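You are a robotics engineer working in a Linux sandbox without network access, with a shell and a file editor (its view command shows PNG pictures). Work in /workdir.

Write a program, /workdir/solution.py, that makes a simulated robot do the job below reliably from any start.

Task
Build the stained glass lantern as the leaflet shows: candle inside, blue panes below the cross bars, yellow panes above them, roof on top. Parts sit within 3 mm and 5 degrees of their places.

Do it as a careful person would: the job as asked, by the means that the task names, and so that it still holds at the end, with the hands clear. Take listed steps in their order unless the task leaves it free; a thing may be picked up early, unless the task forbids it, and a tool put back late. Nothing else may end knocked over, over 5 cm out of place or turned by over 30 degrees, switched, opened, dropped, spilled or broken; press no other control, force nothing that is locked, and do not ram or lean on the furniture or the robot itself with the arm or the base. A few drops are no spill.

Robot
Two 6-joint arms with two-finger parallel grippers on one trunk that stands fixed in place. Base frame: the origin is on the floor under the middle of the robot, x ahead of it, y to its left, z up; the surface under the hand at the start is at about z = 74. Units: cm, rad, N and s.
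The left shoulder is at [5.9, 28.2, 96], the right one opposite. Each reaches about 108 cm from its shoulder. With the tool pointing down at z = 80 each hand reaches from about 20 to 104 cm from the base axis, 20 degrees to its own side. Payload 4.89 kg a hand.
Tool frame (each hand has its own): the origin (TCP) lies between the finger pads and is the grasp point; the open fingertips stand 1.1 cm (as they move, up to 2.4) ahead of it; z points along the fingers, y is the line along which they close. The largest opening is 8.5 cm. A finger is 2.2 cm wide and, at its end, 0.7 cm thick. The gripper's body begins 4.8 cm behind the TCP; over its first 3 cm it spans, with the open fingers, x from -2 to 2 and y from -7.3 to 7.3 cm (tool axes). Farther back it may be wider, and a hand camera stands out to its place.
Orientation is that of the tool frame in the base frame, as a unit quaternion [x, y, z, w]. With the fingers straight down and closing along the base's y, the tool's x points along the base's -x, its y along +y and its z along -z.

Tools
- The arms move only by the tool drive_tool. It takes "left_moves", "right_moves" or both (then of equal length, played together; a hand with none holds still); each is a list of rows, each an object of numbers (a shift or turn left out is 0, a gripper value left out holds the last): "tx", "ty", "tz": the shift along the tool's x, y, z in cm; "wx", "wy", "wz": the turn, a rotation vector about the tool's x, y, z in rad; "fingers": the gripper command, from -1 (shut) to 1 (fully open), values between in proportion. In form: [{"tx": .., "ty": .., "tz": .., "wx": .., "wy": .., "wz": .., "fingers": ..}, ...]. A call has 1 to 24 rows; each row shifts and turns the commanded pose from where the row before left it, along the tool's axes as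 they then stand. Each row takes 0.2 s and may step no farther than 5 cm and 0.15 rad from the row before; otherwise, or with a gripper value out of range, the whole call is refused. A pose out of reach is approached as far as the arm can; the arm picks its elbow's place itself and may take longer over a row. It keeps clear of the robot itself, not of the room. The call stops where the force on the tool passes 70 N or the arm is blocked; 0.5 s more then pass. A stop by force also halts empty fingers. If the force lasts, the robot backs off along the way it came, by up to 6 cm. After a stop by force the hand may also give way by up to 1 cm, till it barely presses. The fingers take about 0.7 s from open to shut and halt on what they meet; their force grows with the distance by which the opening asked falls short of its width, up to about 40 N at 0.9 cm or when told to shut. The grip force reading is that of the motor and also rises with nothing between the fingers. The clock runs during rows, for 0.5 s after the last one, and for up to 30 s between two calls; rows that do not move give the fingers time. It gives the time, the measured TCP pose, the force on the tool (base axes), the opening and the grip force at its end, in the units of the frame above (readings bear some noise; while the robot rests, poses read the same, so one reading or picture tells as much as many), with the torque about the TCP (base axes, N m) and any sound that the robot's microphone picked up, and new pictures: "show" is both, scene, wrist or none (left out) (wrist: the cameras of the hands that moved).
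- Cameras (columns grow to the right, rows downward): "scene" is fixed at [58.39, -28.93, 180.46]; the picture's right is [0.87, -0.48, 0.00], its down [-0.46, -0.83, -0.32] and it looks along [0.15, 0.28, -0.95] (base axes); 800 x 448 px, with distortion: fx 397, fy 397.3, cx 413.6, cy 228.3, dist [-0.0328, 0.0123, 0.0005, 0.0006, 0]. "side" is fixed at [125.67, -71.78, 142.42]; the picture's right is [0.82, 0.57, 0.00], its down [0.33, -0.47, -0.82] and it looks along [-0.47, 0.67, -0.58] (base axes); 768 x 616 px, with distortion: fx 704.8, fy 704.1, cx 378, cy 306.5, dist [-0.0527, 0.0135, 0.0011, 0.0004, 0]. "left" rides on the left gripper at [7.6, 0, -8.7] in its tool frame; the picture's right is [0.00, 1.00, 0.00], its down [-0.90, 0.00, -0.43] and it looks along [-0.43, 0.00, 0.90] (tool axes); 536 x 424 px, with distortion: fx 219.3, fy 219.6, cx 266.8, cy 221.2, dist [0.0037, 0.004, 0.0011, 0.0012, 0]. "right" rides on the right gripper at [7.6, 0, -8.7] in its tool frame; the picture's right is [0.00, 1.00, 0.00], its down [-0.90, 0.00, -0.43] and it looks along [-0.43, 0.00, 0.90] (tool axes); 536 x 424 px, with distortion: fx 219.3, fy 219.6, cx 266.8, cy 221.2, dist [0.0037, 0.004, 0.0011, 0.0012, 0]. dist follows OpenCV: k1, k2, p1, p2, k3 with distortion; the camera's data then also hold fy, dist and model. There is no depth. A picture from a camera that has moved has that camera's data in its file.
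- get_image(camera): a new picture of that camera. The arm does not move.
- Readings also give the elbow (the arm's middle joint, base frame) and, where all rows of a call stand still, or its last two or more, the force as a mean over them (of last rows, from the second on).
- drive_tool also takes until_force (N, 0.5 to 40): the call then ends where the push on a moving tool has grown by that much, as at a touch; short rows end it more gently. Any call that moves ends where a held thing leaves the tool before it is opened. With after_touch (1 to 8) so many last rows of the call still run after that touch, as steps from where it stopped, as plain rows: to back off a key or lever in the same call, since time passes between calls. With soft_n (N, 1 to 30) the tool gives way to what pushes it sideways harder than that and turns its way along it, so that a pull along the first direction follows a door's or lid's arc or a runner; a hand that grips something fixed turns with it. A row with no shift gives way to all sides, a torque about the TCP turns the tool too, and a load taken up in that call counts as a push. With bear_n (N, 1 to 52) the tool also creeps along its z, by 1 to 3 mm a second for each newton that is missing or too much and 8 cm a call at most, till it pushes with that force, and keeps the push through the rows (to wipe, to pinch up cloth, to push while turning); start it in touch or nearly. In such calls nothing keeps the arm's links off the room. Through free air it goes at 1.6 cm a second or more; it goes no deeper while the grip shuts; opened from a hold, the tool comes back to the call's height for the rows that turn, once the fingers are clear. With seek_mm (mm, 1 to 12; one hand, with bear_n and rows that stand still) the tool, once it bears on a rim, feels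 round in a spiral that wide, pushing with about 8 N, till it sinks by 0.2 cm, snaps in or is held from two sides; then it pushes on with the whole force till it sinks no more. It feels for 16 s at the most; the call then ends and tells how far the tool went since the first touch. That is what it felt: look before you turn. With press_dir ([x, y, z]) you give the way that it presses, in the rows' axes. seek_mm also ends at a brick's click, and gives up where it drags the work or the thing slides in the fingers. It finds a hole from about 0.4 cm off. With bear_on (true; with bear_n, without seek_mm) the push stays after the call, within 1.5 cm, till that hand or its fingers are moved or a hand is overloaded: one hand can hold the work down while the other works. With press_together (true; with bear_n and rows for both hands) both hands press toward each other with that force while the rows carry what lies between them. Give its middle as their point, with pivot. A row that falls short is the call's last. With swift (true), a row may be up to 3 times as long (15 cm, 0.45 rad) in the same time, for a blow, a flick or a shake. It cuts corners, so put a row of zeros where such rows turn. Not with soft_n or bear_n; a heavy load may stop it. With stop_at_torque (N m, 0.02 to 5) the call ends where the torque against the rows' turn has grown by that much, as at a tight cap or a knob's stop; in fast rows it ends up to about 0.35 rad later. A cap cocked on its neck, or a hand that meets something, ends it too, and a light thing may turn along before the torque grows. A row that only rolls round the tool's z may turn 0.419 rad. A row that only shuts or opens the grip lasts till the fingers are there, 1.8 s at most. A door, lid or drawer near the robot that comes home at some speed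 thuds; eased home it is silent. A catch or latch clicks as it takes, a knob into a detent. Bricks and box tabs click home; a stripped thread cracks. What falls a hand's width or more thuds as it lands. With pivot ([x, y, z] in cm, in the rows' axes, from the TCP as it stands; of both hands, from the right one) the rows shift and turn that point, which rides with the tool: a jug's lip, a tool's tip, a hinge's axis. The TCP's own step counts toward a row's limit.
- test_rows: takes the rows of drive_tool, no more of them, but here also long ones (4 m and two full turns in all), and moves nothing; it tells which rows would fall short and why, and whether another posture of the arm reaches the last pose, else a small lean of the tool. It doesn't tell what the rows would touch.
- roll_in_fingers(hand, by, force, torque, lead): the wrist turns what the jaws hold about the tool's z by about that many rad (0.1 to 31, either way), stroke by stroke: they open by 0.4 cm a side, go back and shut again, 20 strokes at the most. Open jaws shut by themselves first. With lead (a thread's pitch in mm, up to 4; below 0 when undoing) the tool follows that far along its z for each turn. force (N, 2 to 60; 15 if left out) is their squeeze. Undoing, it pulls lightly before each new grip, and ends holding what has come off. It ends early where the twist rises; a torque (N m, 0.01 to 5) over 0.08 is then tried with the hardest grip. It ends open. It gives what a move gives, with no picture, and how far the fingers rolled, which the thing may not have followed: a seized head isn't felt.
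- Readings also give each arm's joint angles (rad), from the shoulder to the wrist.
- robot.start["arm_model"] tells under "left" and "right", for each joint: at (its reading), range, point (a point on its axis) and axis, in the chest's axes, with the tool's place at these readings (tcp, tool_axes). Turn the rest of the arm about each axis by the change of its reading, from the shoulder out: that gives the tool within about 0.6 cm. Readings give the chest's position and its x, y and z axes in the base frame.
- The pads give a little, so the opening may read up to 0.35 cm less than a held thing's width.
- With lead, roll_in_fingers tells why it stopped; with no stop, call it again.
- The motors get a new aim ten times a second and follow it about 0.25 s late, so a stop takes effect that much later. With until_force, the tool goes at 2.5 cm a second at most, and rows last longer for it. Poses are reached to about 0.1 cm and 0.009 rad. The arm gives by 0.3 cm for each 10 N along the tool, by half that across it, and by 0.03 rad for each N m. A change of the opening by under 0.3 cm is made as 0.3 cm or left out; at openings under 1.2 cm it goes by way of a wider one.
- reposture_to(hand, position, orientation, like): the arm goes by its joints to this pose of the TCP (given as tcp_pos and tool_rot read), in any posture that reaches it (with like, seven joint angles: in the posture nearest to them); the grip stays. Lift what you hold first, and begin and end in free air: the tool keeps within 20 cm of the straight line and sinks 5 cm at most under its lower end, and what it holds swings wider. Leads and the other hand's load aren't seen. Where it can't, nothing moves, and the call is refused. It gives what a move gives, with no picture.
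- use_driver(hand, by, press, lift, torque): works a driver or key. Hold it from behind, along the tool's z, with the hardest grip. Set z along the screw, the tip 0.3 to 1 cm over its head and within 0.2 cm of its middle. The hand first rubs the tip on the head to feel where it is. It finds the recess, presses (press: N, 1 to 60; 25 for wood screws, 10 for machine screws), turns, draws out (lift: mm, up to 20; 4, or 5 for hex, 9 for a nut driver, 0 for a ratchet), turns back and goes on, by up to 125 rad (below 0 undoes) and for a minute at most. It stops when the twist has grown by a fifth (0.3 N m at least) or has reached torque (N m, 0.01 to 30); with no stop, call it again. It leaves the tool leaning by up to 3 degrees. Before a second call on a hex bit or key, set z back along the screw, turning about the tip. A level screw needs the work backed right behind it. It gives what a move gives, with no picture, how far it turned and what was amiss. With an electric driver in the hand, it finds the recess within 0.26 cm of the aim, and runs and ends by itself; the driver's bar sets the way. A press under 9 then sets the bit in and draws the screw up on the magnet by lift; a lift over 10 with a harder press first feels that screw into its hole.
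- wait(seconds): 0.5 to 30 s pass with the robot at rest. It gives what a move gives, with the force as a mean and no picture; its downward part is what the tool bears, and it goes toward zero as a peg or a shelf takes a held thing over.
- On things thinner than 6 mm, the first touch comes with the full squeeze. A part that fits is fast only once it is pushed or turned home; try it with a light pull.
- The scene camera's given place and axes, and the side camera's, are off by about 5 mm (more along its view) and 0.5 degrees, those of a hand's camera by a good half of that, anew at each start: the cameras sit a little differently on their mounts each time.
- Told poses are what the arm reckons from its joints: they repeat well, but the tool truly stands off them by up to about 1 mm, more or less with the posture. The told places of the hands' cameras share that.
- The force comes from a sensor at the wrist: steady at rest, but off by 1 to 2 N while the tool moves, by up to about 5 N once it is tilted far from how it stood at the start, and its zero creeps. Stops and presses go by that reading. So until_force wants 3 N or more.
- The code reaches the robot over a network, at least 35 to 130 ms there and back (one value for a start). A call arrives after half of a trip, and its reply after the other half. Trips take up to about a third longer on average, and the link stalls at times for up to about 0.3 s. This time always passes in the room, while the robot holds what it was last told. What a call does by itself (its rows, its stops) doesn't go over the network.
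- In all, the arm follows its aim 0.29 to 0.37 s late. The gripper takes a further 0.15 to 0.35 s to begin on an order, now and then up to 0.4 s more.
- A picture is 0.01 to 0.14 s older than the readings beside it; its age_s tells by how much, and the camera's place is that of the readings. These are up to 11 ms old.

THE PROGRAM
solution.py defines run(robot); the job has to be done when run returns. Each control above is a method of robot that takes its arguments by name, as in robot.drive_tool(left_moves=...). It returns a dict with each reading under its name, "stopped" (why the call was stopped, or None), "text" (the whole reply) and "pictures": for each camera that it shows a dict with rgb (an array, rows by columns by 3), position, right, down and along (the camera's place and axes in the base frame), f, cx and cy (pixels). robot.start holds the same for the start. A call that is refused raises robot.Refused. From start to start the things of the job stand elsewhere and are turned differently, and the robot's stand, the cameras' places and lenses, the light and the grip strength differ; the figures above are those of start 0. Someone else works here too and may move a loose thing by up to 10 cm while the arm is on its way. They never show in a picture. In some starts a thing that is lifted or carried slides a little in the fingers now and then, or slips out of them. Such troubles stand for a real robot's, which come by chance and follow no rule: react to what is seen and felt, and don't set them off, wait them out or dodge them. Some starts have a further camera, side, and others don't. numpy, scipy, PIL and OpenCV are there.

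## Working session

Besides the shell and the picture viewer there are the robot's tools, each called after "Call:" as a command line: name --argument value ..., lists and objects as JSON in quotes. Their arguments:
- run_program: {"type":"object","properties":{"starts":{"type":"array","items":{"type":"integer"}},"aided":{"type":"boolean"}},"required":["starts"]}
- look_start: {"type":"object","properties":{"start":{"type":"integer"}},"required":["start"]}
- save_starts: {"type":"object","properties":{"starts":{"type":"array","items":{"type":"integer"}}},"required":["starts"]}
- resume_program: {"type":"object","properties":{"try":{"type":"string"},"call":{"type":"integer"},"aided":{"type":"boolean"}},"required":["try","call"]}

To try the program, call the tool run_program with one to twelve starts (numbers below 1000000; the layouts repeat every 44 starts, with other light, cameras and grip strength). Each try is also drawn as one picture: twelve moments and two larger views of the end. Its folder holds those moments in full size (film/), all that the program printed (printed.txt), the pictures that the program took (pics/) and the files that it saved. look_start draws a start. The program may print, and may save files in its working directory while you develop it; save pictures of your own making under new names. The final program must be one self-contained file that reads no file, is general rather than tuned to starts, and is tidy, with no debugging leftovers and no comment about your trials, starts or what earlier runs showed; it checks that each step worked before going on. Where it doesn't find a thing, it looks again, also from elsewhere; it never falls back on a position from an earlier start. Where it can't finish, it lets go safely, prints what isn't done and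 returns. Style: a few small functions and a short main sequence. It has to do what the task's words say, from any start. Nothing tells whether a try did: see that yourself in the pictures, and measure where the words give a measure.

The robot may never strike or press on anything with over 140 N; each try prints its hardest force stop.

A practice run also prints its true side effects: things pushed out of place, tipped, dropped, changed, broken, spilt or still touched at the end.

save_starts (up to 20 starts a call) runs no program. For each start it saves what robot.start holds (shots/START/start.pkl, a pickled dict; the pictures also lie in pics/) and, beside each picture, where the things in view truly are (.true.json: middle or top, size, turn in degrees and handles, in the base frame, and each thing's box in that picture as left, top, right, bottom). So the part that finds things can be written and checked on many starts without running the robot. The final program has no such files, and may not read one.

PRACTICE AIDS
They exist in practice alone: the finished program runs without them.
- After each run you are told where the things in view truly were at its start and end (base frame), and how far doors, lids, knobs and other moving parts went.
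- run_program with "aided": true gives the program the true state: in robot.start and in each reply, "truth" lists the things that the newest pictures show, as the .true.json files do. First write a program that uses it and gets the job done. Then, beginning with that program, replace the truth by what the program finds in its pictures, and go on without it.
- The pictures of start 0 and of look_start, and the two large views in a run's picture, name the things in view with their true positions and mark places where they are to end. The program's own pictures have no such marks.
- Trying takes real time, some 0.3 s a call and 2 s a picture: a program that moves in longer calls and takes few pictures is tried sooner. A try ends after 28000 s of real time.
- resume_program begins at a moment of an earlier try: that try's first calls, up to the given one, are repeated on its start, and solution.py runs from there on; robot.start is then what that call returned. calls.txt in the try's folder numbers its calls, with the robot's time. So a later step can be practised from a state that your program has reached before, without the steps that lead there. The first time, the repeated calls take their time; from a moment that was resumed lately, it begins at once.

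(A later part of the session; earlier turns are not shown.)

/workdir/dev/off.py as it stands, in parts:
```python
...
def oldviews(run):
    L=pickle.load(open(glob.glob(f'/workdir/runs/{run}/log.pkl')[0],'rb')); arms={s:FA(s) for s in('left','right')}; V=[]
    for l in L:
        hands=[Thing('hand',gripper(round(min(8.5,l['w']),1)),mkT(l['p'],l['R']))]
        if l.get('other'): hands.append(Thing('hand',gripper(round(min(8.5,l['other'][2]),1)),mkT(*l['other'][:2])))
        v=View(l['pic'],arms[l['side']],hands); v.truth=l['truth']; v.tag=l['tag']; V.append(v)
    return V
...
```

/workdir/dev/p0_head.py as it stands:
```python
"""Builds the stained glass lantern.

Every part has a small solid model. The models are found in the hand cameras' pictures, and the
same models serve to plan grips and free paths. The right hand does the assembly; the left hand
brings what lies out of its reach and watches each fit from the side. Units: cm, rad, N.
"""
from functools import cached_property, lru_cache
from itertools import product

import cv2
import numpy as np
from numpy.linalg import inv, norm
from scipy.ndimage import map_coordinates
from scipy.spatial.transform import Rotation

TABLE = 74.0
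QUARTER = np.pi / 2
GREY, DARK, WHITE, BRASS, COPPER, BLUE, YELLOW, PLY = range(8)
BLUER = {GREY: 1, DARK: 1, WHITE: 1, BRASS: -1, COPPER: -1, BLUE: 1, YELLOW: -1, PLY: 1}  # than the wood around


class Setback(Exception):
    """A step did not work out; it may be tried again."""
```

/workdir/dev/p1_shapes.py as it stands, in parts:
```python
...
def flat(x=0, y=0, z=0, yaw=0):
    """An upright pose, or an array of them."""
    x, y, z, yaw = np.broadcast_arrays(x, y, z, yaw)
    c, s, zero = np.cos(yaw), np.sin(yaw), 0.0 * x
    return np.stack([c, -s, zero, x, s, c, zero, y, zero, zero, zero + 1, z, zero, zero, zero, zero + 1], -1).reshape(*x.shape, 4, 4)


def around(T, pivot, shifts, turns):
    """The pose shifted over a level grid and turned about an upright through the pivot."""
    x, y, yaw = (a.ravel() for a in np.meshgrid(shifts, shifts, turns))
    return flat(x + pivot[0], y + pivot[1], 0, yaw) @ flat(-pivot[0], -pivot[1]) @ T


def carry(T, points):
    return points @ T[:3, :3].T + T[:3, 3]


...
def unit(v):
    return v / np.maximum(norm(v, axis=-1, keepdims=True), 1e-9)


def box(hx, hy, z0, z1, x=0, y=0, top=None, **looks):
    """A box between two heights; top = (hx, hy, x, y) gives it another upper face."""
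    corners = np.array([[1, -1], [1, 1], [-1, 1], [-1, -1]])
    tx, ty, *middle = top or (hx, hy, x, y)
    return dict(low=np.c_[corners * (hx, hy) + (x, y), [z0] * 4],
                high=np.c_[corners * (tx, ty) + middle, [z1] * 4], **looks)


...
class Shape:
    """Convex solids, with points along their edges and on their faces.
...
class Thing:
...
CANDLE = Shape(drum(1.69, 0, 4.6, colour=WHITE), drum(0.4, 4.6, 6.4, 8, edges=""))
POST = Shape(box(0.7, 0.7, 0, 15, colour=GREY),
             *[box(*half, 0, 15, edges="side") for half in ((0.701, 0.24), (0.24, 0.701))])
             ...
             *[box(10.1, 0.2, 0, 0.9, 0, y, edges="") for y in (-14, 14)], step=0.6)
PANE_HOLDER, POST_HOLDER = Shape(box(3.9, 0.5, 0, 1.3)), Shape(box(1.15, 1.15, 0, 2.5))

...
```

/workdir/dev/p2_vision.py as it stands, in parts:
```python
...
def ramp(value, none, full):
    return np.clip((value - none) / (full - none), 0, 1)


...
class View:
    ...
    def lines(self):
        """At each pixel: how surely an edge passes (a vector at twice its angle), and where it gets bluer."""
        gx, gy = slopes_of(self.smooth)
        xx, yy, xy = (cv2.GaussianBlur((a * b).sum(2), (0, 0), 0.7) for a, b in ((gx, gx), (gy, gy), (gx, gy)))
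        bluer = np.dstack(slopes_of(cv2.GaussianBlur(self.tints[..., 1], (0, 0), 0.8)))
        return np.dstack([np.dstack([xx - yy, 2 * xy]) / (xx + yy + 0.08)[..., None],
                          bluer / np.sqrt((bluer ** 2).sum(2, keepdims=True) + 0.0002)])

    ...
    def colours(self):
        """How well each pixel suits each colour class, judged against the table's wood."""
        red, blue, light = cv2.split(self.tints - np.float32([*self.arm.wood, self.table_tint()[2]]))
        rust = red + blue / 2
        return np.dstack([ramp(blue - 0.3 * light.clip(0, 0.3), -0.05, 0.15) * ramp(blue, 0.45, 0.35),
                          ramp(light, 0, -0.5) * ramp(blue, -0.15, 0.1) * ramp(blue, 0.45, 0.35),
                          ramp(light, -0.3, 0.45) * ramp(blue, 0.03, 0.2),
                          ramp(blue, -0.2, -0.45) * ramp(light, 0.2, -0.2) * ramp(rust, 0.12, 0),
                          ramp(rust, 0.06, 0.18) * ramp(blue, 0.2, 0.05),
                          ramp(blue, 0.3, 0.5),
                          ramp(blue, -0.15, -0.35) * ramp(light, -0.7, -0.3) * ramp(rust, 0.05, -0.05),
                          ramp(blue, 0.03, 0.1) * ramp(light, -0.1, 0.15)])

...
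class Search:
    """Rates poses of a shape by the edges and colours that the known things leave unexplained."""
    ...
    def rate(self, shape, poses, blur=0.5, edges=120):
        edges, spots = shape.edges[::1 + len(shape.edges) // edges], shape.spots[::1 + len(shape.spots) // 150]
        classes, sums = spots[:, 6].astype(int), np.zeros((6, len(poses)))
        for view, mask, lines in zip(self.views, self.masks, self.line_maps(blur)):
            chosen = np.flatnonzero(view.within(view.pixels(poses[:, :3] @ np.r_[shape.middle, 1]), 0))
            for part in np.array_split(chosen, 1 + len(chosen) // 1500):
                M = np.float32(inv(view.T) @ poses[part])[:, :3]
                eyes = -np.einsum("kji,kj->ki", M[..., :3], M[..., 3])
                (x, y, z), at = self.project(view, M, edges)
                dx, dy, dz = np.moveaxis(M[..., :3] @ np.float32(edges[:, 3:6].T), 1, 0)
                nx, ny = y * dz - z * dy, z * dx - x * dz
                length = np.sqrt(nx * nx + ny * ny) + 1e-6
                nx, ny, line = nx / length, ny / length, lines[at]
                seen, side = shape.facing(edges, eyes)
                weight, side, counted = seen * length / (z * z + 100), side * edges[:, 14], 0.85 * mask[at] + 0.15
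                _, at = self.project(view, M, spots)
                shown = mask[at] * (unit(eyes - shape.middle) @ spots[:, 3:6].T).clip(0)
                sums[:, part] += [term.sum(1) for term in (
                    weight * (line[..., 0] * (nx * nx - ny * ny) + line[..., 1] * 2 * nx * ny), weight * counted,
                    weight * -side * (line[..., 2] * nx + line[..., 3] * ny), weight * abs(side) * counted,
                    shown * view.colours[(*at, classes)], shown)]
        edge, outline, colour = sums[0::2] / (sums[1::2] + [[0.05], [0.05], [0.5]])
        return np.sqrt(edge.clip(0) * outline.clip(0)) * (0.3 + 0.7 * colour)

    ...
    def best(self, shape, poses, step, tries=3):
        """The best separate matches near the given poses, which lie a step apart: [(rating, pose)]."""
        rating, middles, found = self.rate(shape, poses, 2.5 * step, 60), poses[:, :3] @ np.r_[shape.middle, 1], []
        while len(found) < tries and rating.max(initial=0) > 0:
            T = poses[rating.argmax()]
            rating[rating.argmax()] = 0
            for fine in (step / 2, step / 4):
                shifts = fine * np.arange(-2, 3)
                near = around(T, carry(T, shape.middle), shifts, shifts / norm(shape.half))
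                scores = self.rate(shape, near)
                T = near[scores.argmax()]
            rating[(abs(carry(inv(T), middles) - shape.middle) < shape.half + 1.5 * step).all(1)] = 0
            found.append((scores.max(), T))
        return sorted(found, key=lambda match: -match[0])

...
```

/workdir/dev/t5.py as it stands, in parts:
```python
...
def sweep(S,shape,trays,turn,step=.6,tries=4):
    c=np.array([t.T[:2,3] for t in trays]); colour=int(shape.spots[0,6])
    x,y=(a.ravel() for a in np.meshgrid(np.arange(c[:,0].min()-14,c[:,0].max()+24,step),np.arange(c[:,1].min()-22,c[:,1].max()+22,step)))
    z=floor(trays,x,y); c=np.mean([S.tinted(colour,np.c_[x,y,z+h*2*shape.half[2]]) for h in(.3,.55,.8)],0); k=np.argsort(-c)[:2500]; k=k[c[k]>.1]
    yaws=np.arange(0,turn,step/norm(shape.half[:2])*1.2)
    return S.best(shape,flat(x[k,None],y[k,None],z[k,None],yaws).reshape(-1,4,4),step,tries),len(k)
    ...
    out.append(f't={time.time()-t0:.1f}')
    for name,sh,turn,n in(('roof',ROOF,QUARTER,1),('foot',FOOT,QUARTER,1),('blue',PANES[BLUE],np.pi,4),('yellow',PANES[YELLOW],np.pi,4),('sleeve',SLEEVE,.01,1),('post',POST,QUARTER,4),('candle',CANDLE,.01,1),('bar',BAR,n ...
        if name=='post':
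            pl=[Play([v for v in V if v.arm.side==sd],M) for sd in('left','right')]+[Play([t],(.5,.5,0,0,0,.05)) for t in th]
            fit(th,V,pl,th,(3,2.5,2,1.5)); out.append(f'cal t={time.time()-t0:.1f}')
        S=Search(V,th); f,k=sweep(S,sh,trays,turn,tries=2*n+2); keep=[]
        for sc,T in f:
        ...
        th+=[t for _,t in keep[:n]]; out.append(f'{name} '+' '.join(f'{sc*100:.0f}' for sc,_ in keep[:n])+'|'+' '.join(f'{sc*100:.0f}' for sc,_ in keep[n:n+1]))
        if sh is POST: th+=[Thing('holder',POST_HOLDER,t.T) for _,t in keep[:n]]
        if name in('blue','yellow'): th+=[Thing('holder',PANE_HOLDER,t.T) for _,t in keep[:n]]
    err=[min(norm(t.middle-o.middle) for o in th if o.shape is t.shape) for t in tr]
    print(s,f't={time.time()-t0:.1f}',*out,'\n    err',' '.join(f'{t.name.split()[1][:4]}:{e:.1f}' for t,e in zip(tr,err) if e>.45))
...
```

```bash
cd /workdir/dev; sed -i 's/err=\[min(norm(t.middle-o.middle) for o in th if o.shape is t.shape) for t in tr\]/err=[min([norm(t.middle-o.middle) for o in th if o.shape is t.shape]+[99]) for t in tr]/' t5.py; python t5.py 12 15 5 37 7 32 0 8 13
```

```text
12 t=4.2 trays 0.35[82.2 18.3] 0.22[69.3 18.3] 0.20[ 84.3 -29.4] t=0.9 roof 6| foot 18|5 blue 70 67 62 62|38 yellow 71 64 55 54|30 sleeve | cal t=3.1 post 38 38 37 36|34 candle 27|21 bar 62 53 52 47|37 
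    err foot:1.6 slee:99.0 cand:68.3 post:49.7 post:55.9 post:47.2 post:53.7
15 t=6.4 trays 0.30[ 86.7 -33.9] 0.22[86.7 12.9] 0.16[75.  12.3] t=0.9 roof 57|6 foot 42|9 blue 54 50 48 46|40 yellow 54 48 45 44|28 sleeve 62|6 cal t=4.6 post 35 21 20 20|19 candle 25|9 bar 46 45 43 41|33 
    err foot:0.6 slee:0.6 cand:0.6 post:6.4 bar:0.8 pane:0.5 bar:0.6 post:0.9 pane:0.6 bar:0.5 post:0.9
5 t=5.7 trays 0.38[77.1 17.4] 0.29[ 78.6 -29.1] 0.16[89.4 17.4] t=0.8 roof 57|6 foot 49|9 blue 71 69 69 68|26 yellow 72 71 68 67|65 sleeve 67|9 cal t=4.2 post 41 34 30 23|21 candle 61|20 bar 57 56 55 51|31 
    err post:6.8 post:0.7
37 t=6.4 trays 0.26[87.3  7.2] 0.23[ 89.4 -40.2] 0.14[ 87.3 -10.8] t=0.8 roof 61| foot 44|7 blue 65 63 55 52|35 yellow 71 70 65 63| sleeve 77|8 cal t=4.8 post 30 26 19 18|15 candle 45|9 bar 54 49 37 29|16 
    err foot:0.5 slee:0.5 cand:0.6 post:1.4 bar:0.6 post:0.7 bar:0.6 post:7.7 bar:0.5 post:1.0
7 t=6.4 trays 0.30[82.2  7.2] 0.28[ 82.2 -39. ] 0.19[69.9  7.2] t=0.7 roof 64| foot 42|5 blue 65 64 60 54| yellow 60 58 58 55| sleeve 70| cal t=4.6 post 38 36 22 20|19 candle 32|13 bar 55 54 53 45|35 
    err post:6.5 post:0.7 bar:0.5
32 t=6.0 trays 0.35[ 77.4 -39.6] 0.32[77.4  7.8] 0.19[ 77.4 -58.5] t=0.8 roof 72|4 foot 45|5 blue 74 74 72 67|21 yellow 78 72 68 67| sleeve 79| cal t=4.6 post 44 36 26 24|19 candle 52|19 bar 60 58 58 42|25 
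    err post:6.8 post:1.3 bar:0.5
0 t=6.5 trays 0.38[77.1 12.3] 0.32[ 78.3 -34.2] 0.14[89.7 12. ] t=0.9 roof 68|6 foot 41|12 blue 78 73 70 69|21 yellow 75 75 73 71| sleeve 77| cal t=5.0 post 34 32 31 28|20 candle 52|15 bar 59 57 54 50|28 
    err post:0.9 post:0.6
8 t=7.0 trays 0.31[82.2 -2.4] 0.27[ 84.6 -49.8] 0.19[69.6 -3. ] t=0.8 roof 64|10 foot 34|15 blue 64 64 61 61|37 yellow 57 55 52 50| sleeve 81|7 cal t=5.3 post 40 27 25 25|24 candle 42|16 bar 58 58 57 45|23 
    err post:5.2 post:1.0 bar:1.1 post:4.3
13 t=6.8 trays 0.39[78.   8.1] 0.39[ 76.8 -39.6] 0.18[ 76.8 -57.6] t=0.8 roof 69|4 foot 51|5 blue 81 75 71 69|55 yellow 73 70 69 64| sleeve 79| cal t=5.1 post 42 36 26 24|21 candle 51|15 bar 64 59 55 52|32 
    err post:6.8
```

View /tmp/a.png

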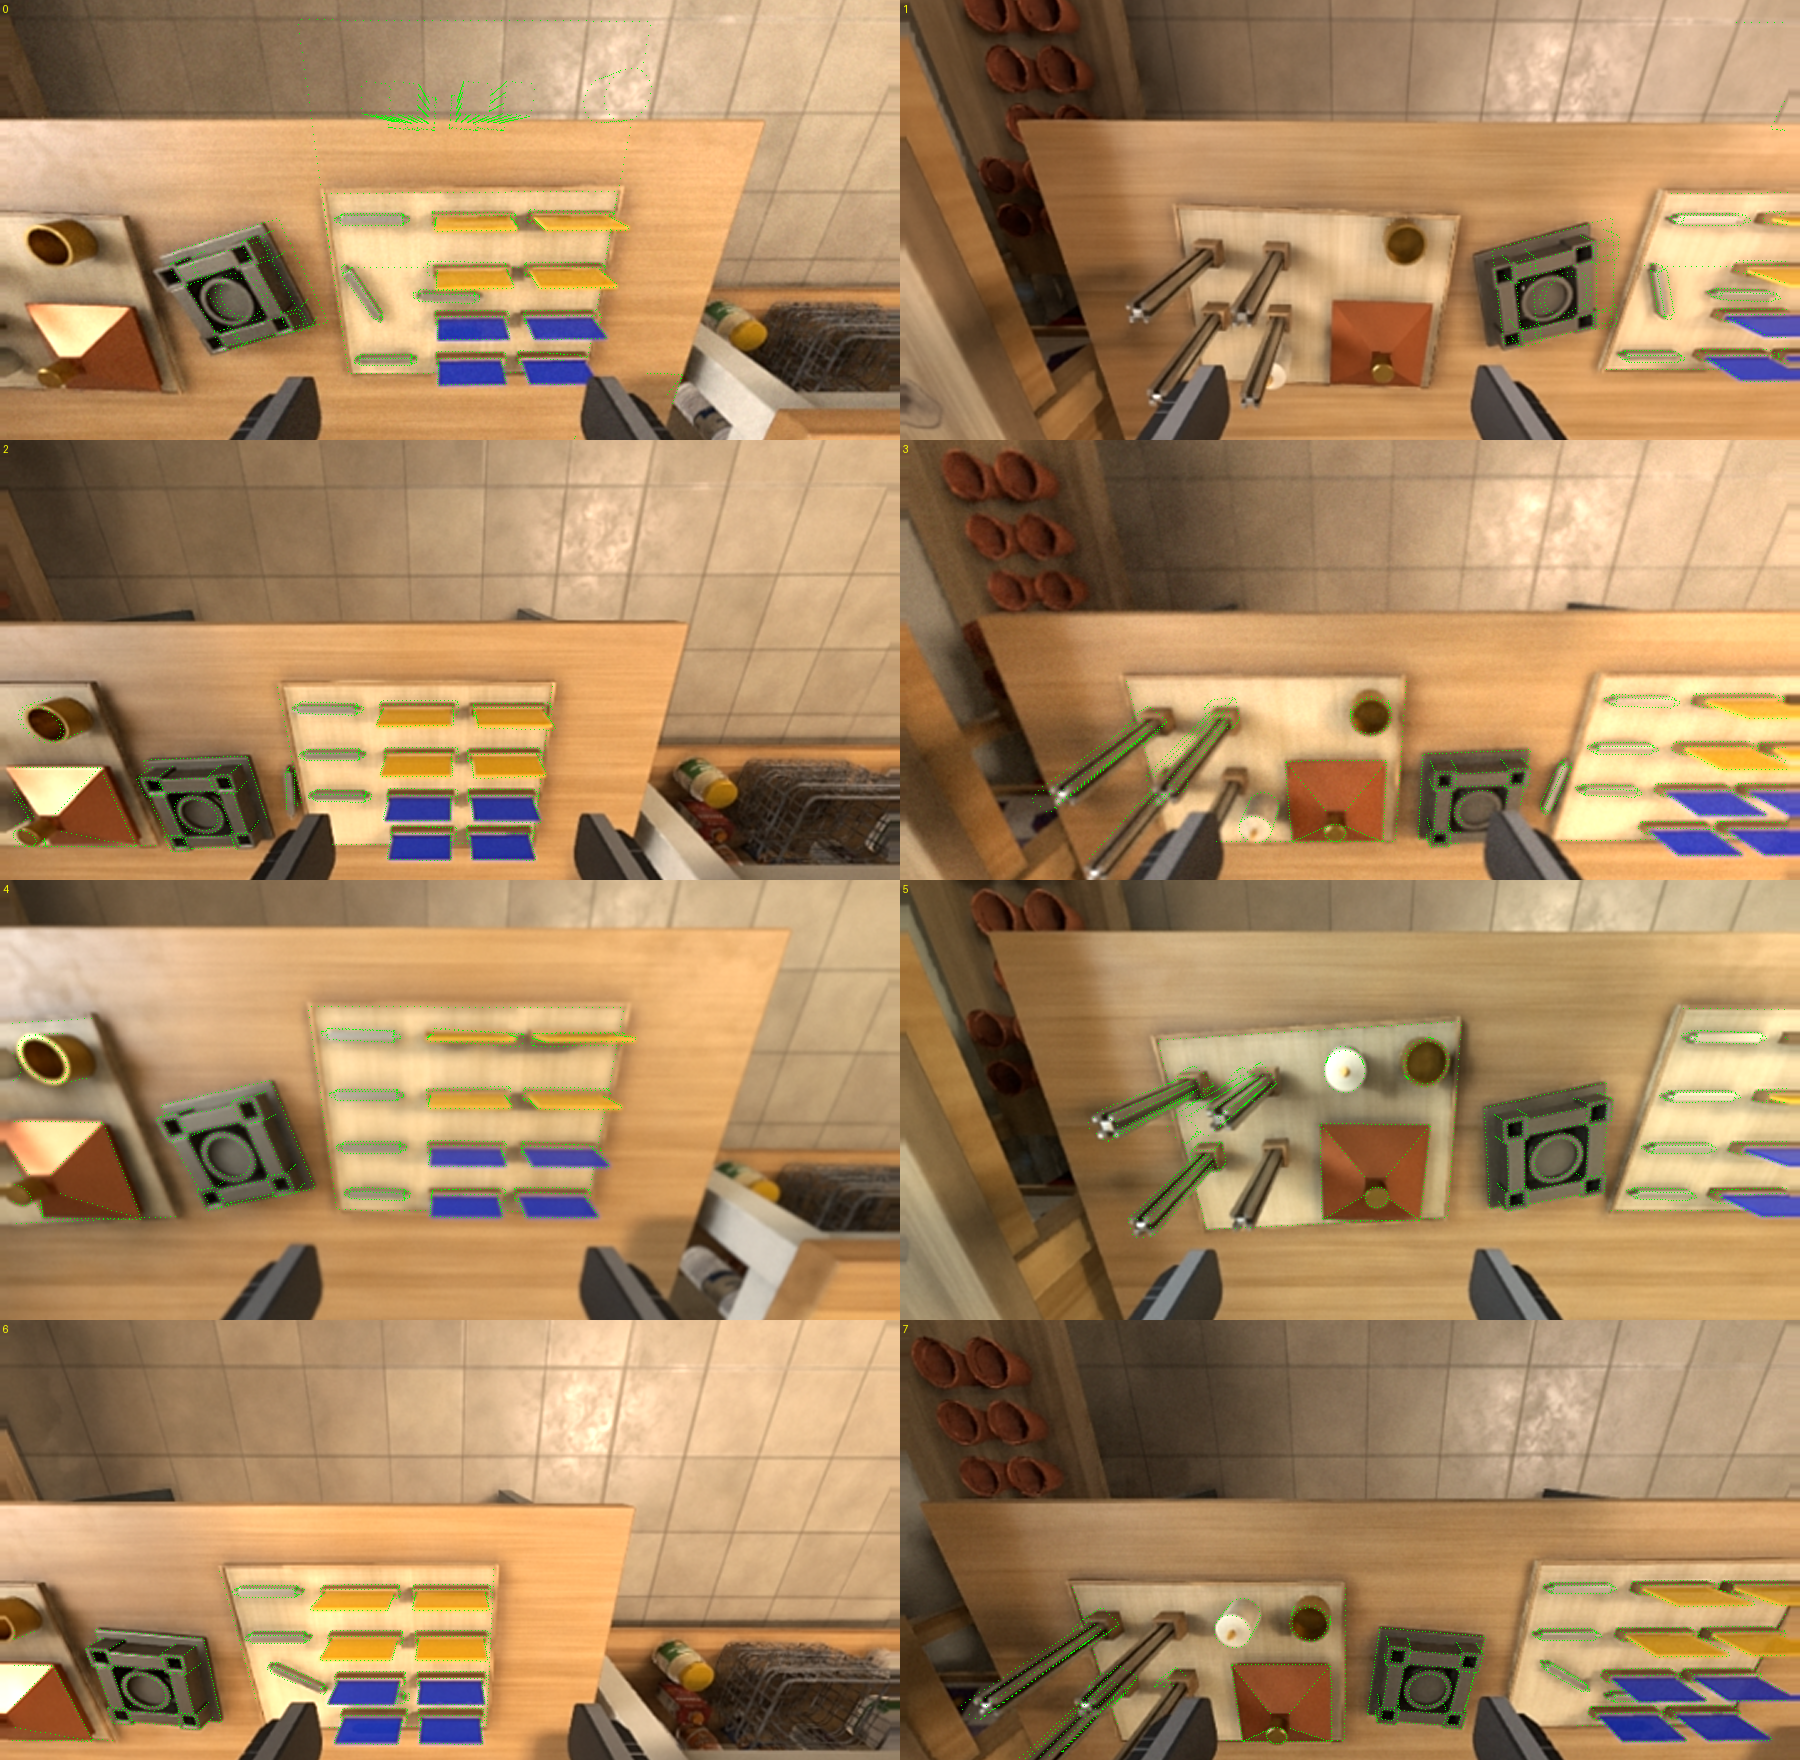

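```bash
cd /workdir/dev; python - <<'E'
s=open('p0_head.py').read()
s=s.replace("GREY, DARK, WHITE, BRASS, COPPER, BLUE, YELLOW, PLY = range(8)","GREY, DARK, WHITE, BRASS, COPPER, BLUE, YELLOW, PLY, STEEL = range(9)")
open('p0_head.py','w').write(s)
s=open('p1_shapes.py').read()
s=s.replace("POST = Shape(box(0.7, 0.7, 0, 15, colour=GREY),","POST = Shape(box(0.7, 0.7, 0, 15, colour=STEEL),")
s=s.replace("PANE_HOLDER, POST_HOLDER =","""RACK_PLACES = list(product((-3.5, 3.5), (-3.4, 3.4)))
RACK = Shape(*[box(half, half, low, high, x, y, edges="high side", colour=STEEL)
               for x, y in RACK_PLACES for half, low, high in ((1.15, 0, 2.5), (0.7, 2.5, 15))], step=0.8)
PANE_HOLDER, POST_HOLDER =""")
open('p1_shapes.py','w').write(s)
s=open('p2_vision.py').read()
s=s.replace("ramp(blue, 0.03, 0.1) * ramp(light, -0.1, 0.15)])","""ramp(blue, 0.03, 0.1) * ramp(light, -0.3, 0.1) * ramp(blue, 0.45, 0.35),
                          ramp(blue, -0.25, 0.2) * ramp(blue, 0.45, 0.35)])""")
s=s.replace("        return np.sqrt(edge.clip(0) * outline.clip(0)) * (0.3 + 0.7 * colour)","        return np.sqrt(edge.clip(0) * (outline if edges[:, 14].any() else edge).clip(0)) * (0.3 + 0.7 * colour)")
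s=s.replace('''        return np.dstack([np.dstack([xx - yy, 2 * xy]) / (xx + yy + 0.08)[..., None],''','''        crest = (xx + yy) / (cv2.dilate(xx + yy, np.ones((3, 3))) + 1e-6)
        return np.dstack([np.dstack([xx - yy, 2 * xy]) * (crest ** 2 / (xx + yy + 0.06))[..., None],''')
s=s.replace("""            rating[(abs(carry(inv(T), middles) - shape.middle) < shape.half + 1.5 * step).all(1)] = 0""","""            rating[(abs(carry(inv(T), middles) - shape.middle) < 1.6 * shape.half + step).all(1)] = 0""")
open('p2_vision.py','w').write(s)
s=open('t5.py').read()
s=s.replace("('post',POST,QUARTER,4)","('post',RACK,np.pi,1)").replace("""        if sh is POST: th+=[Thing('holder',POST_HOLDER,t.T) for _,t in keep[:n]]""","""        if sh is RACK: T=th.pop().T; th+=[Thing(nm,sp,T@flat(x,y)) for x,y in RACK_PLACES for nm,sp in(('holder',POST_HOLDER),('post',POST))]""")
s=s.replace("S=Search(V,th); f,k=sweep(S,sh,trays,turn,tries=2*n+2); keep=[]","""S=Search(V,th); keep=[]
        if sh is RACK: f=S.best(RACK,around(min(trays,key=lambda t:t.T[1,3]).T@flat(z=.6),(0,0),np.arange(-12,12,.6),[0]),.6)
        else: f,k=sweep(S,sh,trays,turn,tries=2*n+2)""").replace("if name=='post':","if 0:")
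open('t5.py','w').write(s)
E
python t5.py 12 15 5 37 7 32 0 8 13 17
```

```text
12 t=4.6 trays 0.27[82.2 18.3] 0.15[ 84.3 -29.4] 0.05[ 65.7 -33.3] t=0.9 roof 35|4 foot 30|6 blue 51 46 42 42| yellow 53 51 47 44|36 sleeve 43| post 13|8 candle 25|11 bar 42 33 32 32|15 
    err pane:0.5 bar:1.3 post:0.5 bar:0.5 pane:0.5 pane:0.9 post:0.6
15 t=4.7 trays 0.24[ 86.7 -33.9] 0.17[86.7 12.9] 0.07[69.  13.5] t=0.9 roof 45|4 foot 28|7 blue 39 34 33 33| yellow 37 36 32 32|20 sleeve 42|4 post 14|9 candle 20|10 bar 32 23 21 19|14 
    err pane:1.1 pane:0.8 pane:1.0 pane:0.8 pane:1.2 pane:1.1
5 t=4.0 trays 0.29[77.1 17.4] 0.21[ 78.6 -29.1] 0.03[ 94.8 -55.5] t=0.8 roof 40|4 foot 34|7 blue 54 53 48 47| yellow 57 56 52 51|37 sleeve 44| post 15|7 candle 43|15 bar 38 37 35 33|19 
    err pane:0.5
37 t=4.3 trays 0.20[87.3  7.2] 0.18[ 89.4 -40.2] 0.05[ 71.1 -23.1] t=0.7 roof 45|2 foot 28|7 blue 47 46 36 36|25 yellow 56 56 49 48| sleeve 51|4 post 12|7 candle 34|5 bar 31 28 25 19|11 
    err foot:0.5 cand:0.5 pane:0.6 pane:0.6 bar:0.5 pane:0.8 bar:0.5
7 t=4.7 trays 0.22[82.5  7.2] 0.20[ 81.9 -39. ] t=0.8 roof 49|2 foot 28|10 blue 47 43 41 40| yellow 45 43 42 41| sleeve 46| post 12|10 candle 23|15 bar 42 31 30 29|28 
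    err pane:0.6 bar:5.1 pane:0.5 pane:0.5 pane:0.6 bar:0.7
32 t=4.5 trays 0.28[ 77.4 -39.6] 0.27[77.4  7.8] t=0.8 roof 53|3 foot 30|7 blue 58 55 53 48| yellow 62 54 48 48|17 sleeve 52| post 15|8 candle 36|13 bar 43 37 35 31|19 
    err pane:0.6 pane:0.5 pane:0.5 pane:0.5 bar:0.6
0 t=4.5 trays 0.29[77.1 12. ] 0.22[ 78.3 -34.2] 0.04[ 73.8 -60. ] t=0.8 roof 49|4 foot 27|8 blue 58 57 56 52| yellow 63 57 51 51|42 sleeve 51| post 15|10 candle 38|12 bar 43 38 33 31|22 
    err pane:4.6 pane:0.6 bar:0.6
8 t=4.4 trays 0.23[82.2 -2.4] 0.22[ 84.6 -49.8] 0.09[71.7 26.4] t=0.9 roof 51|6 foot 24|6 blue 45 45 44 40| yellow 42 41 40 38| sleeve 55| post 16|9 candle 29|13 bar 37 33 32 28|22 
    err post:0.5 pane:0.6 bar:0.8 pane:0.5 post:0.5 pane:0.5
13 t=4.0 trays 0.32[ 76.8 -39.6] 0.29[78.   8.1] 0.06[ 94.8 -41.1] t=0.8 roof 55|5 foot 35|6 blue 61 53 52 50| yellow 56 55 54 53|37 sleeve 52|6 post 16|10 candle 38|10 bar 47 41 40 31|21 
    err cand:0.5 bar:1.1
17 t=4.3 trays 0.25[77.1  7.8] 0.23[ 77.1 -39.3] 0.07[94.8 27.6] t=0.8 roof 46|3 foot 31|5 blue 53 52 49 46| yellow 51 46 46 46|34 sleeve 51| post 15|10 candle 36|13 bar 38 36 35 33|20 
    err post:0.5 bar:0.9 post:0.5 bar:0.5
```

```bash
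cd /workdir; python - <<'E'
import pickle,numpy as np
np.set_printoptions(precision=3,suppress=True,linewidth=200)
S=[pickle.load(open(f'shots/{s}/start.pkl','rb')) for s in range(40)]
print(set(tuple(np.round(s['chest position'],1)) for s in S))
for side in('left','right'):
    P=np.array([s[side+'_tcp_pos'] for s in S]); print(side,P.min(0),P.max(0))
    m=S[0]['arm_model'][side]
    print({k:v for k,v in m.items() if k!='joints'})
    for j in m['joints']: print('  ',j)
print(set((s['pictures']['left']['rgb'].shape,round(s['pictures']['left']['f']/5)*5) for s in S))
print([k for k in S[0]])
E
grep -h "TEXT" runs/00[3-7]*/out.txt | sort | uniq -c | sort -rn | cut -c1-420 | head -12
```

```text
{(np.float64(-0.0), np.float64(-0.0), np.float64(96.0))}
left [49.04 14.54 98.66] [ 71.3   41.06 109.29]
{'at': [0.00873, 0.3365, 0.0, 1.54985, 1.88635, 1.57097, 0.00855], 'range': [[-2.96706, 2.96706], [-1.65806, 1.95477], [0.0, 0.0], [0.03491, 2.86234], [-1.15192, 4.76475], [-2.96706, 2.96706], [-3.05433, 3.05433]], 'point': [[6.0, 42.0, 0.0], [5.88, 28.2, 0.0], [5.88, 28.2, 0.0], [20.03, 41.18, 40.12], [57.29, 40.85, 27.95], [57.18, 28.15, 27.95], [67.18, 28.06, 17.95]], 'axis': [[0.0, 0.0, -1.0], [0.0088, 1.0, 0.0], [0.0, 0.0, 0.0], [0.0088, 1.0, 0.0], [-0.0088, -1.0, 0.0], [1.0, -0.0088, 0.0], [0.0, -0.0002, 1.0]], 'slides': [False, False, False, False, False, False, False], 'tcp': [67.18, 28.07, 3.74], 'tool_axes': [[-1.0, 0.0003, 0.0], [0.0003, 1.0, 0.0002], [0.0, 0.0002, -1.0]]}
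      2    TEXT ["stopped in row 1 (right hand): the force on the tool changed by as much as was asked; the commanded pose now lies on the row's line, as far along as the tool got"]
      1    TEXT ['right hand out of reach, approached as far as the arm can: row 4 (row 4: joint 3 at its end (1 is at the shoulder); short by 1.2 cm and 0.0 rad)']
      1    TEXT ['right hand out of reach, approached as far as the arm can: row 2 (row 2: joint 3 at its end (1 is at the shoulder); short by 3.8 cm and 0.0 rad)']
      1    TEXT ["stopped in row 5 (right hand): the force on the tool changed by as much as was asked; the commanded pose now lies on the row's line, as far along as the tool got"]Traceback (most recent call last):
  File "<stdin>", line 9, in <module>
KeyError: 'joints'
```

```bash
cd /workdir; python - <<'E'
import pickle,numpy as np
np.set_printoptions(precision=3,suppress=True,linewidth=200)
S=[pickle.load(open(f'shots/{s}/start.pkl','rb')) for s in range(40)]
P=np.array([s['right_tcp_pos'] for s in S]); print(P.min(0),P.max(0))
print(S[0]['arm_model']['right'])
print(set((s['pictures']['left']['rgb'].shape,round(s['pictures']['left']['f']/5)*5) for s in S))
print(set(tuple(np.round(s['left_tool_rot'],1)) for s in S))
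E
```

```text
[ 50.57 -37.21  98.48] [ 68.56 -11.11 108.63]
{'at': [0.16424, 0.40282, 0.0, 1.43257, 1.83469, 1.57202, 0.16458], 'range': [[-2.96706, 2.96706], [-1.65806, 1.95477], [0.0, 0.0], [0.03491, 2.86234], [-1.15192, 4.76475], [-2.96706, 2.96706], [-3.05433, 3.05433]], 'point': [[6.0, -42.0, 0.0], [3.74, -28.39, 0.0], [3.74, -28.39, 0.0], [22.32, -38.59, 39.1], [59.65, -32.4, 28.85], [57.57, -19.87, 28.85], [67.44, -18.25, 18.84]], 'axis': [[0.0, 0.0, 1.0], [-0.1635, 0.9865, 0.0], [0.0, 0.0, 0.0], [-0.1635, 0.9865, 0.0], [0.1635, -0.9865, 0.0], [-0.9865, -0.1635, 0.0006], [-0.0004, -0.0013, -1.0]], 'slides': [False, False, False, False, False, False, False], 'tcp': [67.43, -18.27, 4.64], 'tool_axes': [[-1.0, 0.0004, 0.0004], [0.0004, 1.0, -0.0013], [-0.0004, -0.0013, -1.0]]}
{((424, 536, 3), 220)}
{(np.float64(0.0), np.float64(1.0), np.float64(0.0), np.float64(0.0))}
```

```bash
cd /workdir/dev; python - <<'E'
exec(open('/workdir/dev/off.py').read())
V=oldviews('007_start0')
def tri(obs):
    A=np.zeros((3,3));b=np.zeros(3)
    for v,uv in obs:
        d=unit(v.T[:3,:3]@np.r_[(np.array(uv)-v.centre)/v.focal,1]); M=np.eye(3)-np.outer(d,d); A+=M; b+=M@v.T[:3,3]
    return np.linalg.solve(A,b)
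print('bench corner',tri([(V[5],(128,318)),(V[6],(128,213))]))
def onz(v,uv,z):
    d=v.T[:3,:3]@np.r_[(np.array(uv)-v.centre)/v.focal,1]; return v.T[:3,3]+d*(z-v.T[2,3])/d[2]
print('table right edge',onz(V[5],(137,72),74),onz(V[6],(193,300),74))
print('leaflet foot',onz(V[1],(168,222),74),onz(V[1],(380,224),74))
E
```

```text
bench corner [ 98.453 -64.083  84.178]
table right edge [ 61.58  -60.592  74.   ] [139.707 -64.136  74.   ]
leaflet foot [106.899  -6.222  74.   ] [107.441  37.801  74.   ]
```

```bash
cd /workdir; ls runs/007_start5 runs/007_start5/pics | head -40; head -c 1500 runs/007_start5/calls.txt; du -sh runs; cat runs/007_start5/out.txt | tail -22
```

```text
runs/007_start5:
calls.txt
film
film.png
log.pkl
out.txt
pics
printed.txt
solution.py

runs/007_start5/pics:
000_left.json
000_left.png
000_right.json
000_right.png
000_scene.json
000_scene.png
000_side.json
000_side.png
002_left.json
002_left.png
004_left.json
004_left.png
007_left.json
007_left.png
009_left.json
009_left.png
012_left.json
012_left.png
016_right.json
016_right.png
018_right.json
018_right.png
020_right.json
020_right.png
023_right.json
023_right.png
025_right.json
025_right.png
027_right.json
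1 2.0 s drive_tool
2 2.0 s get_image
3 3.6 s drive_tool
4 3.6 s get_image
5 5.4 s drive_tool
6 5.4 s get_image
7 8.8 s drive_tool
8 8.8 s get_image
9 13.8 s drive_tool
10 13.8 s get_image
11 16.3 s drive_tool
12 18.9 s drive_tool
13 18.9 s get_image
14 20.5 s drive_tool
15 20.5 s get_image
16 22.3 s drive_tool
17 22.4 s get_image
18 23.9 s drive_tool
19 24.0 s get_image
20 25.8 s drive_tool
21 25.8 s get_image
22 27.4 s drive_tool
23 27.4 s get_image
24 30.4 s drive_tool
25 30.4 s get_image
26 33.4 s drive_tool
27 33.5 s get_image
28 36.4 s drive_tool
29 36.5 s get_image
30 41.2 s drive_tool
31 43.5 s drive_tool
32 44.4 s drive_tool
33 45.7 s drive_tool
34 46.7 s drive_tool
35 48.2 s drive_tool
36 48.3 s get_image
37 49.6 s drive_tool
38 51.4 s drive_tool
39 52.9 s drive_tool
40 54.1 s drive_tool
41 54.1 s get_image
357M	runs
r t 22.3 p [ 88.01 -25.94 102.09] err [0.01 0.06 0.09] [-0.002 -0.001 -0.   ] F [-0.6 -0.5  0.6] [ 0.09 -0.07  0.  ] w 8.52 
PIC 7 survey
r t 23.9 p [ 75.03 -25.99 102.05] err [0.03 0.01 0.05] [ 0.    -0.004 -0.002] F [ 0.2 -0.1  0. ] [0.01 0.03 0.  ] w 8.52 
PIC 8 survey
r t 25.8 p [ 74.99  -7.98 102.09] err [-0.01  0.02  0.09] [-0.002 -0.004  0.   ] F [ 0.  -0.7 -0.5] [ 0.09 -0.02  0.01] w 8.52 
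PIC 9 survey
r t 27.4 p [ 87.04  -7.99 102.05] err [0.04 0.01 0.05] [-0.004 -0.001 -0.001] F [-0.8 -0.5  0.7] [ 0.08 -0.09  0.01] w 8.52 
PIC 10 survey
r t 30.4 p [78.25 -6.15 82.98] err [-0.    0.04  0.03] [-0.001 -0.002  0.002] F [-0.2  0.2 -0.7] [-0.03 -0.02  0.  ] w 8.52 
PIC 11 cal
r t 33.4 p [77.76 -5.46 83.06] err [0.03 0.04 0.07] [ 0.002  0.    -0.004] F [-0.2  0.1 -0.4] [-0.01 -0.03  0.  ] w 8.52 
PIC 12 cal
r t 36.4 p [78.26 -4.78 83.05] err [0.01 0.03 0.1 ] [-0.003  0.     0.004] F [-0.1  0.   0.1] [-0.01 -0.02  0.  ] w 8.52 
PIC 13 cal
right grip 4.2 -> 4.23 0.1 F [ 0.  -0.1 -0.5]
r t 45.7 p [76.97 -6.05 79.44] err [0.07 0.11 0.  ] [-0.     0.003 -0.001] F [-0.8  0.   0.3] [-0.03 -0.05  0.  ] w 4.23 STOP
right grip 0 -> 0.0 38.8 F [ 0.3 -0.8 -0.1]
PIC 14 pinch
r t 49.6 p [76.88 -5.42 79.63] err [0.05 0.08 0.04] [-0.     0.003 -0.   ] F [-0.9 -0.8 -0.5] [ 0.11 -0.14  0.  ] w 0.0 
r t 51.4 p [72.85 -5.43 79.63] err [0.02 0.07 0.04] [-0.     0.003 -0.   ] F [ 0.1 -0.6 -0.7] [0.08 0.02 0.  ] w 0.0 
right grip 4.2 -> 4.23 0.2 F [ 0.1  0.2 -0.7]
PIC 15 moved
```

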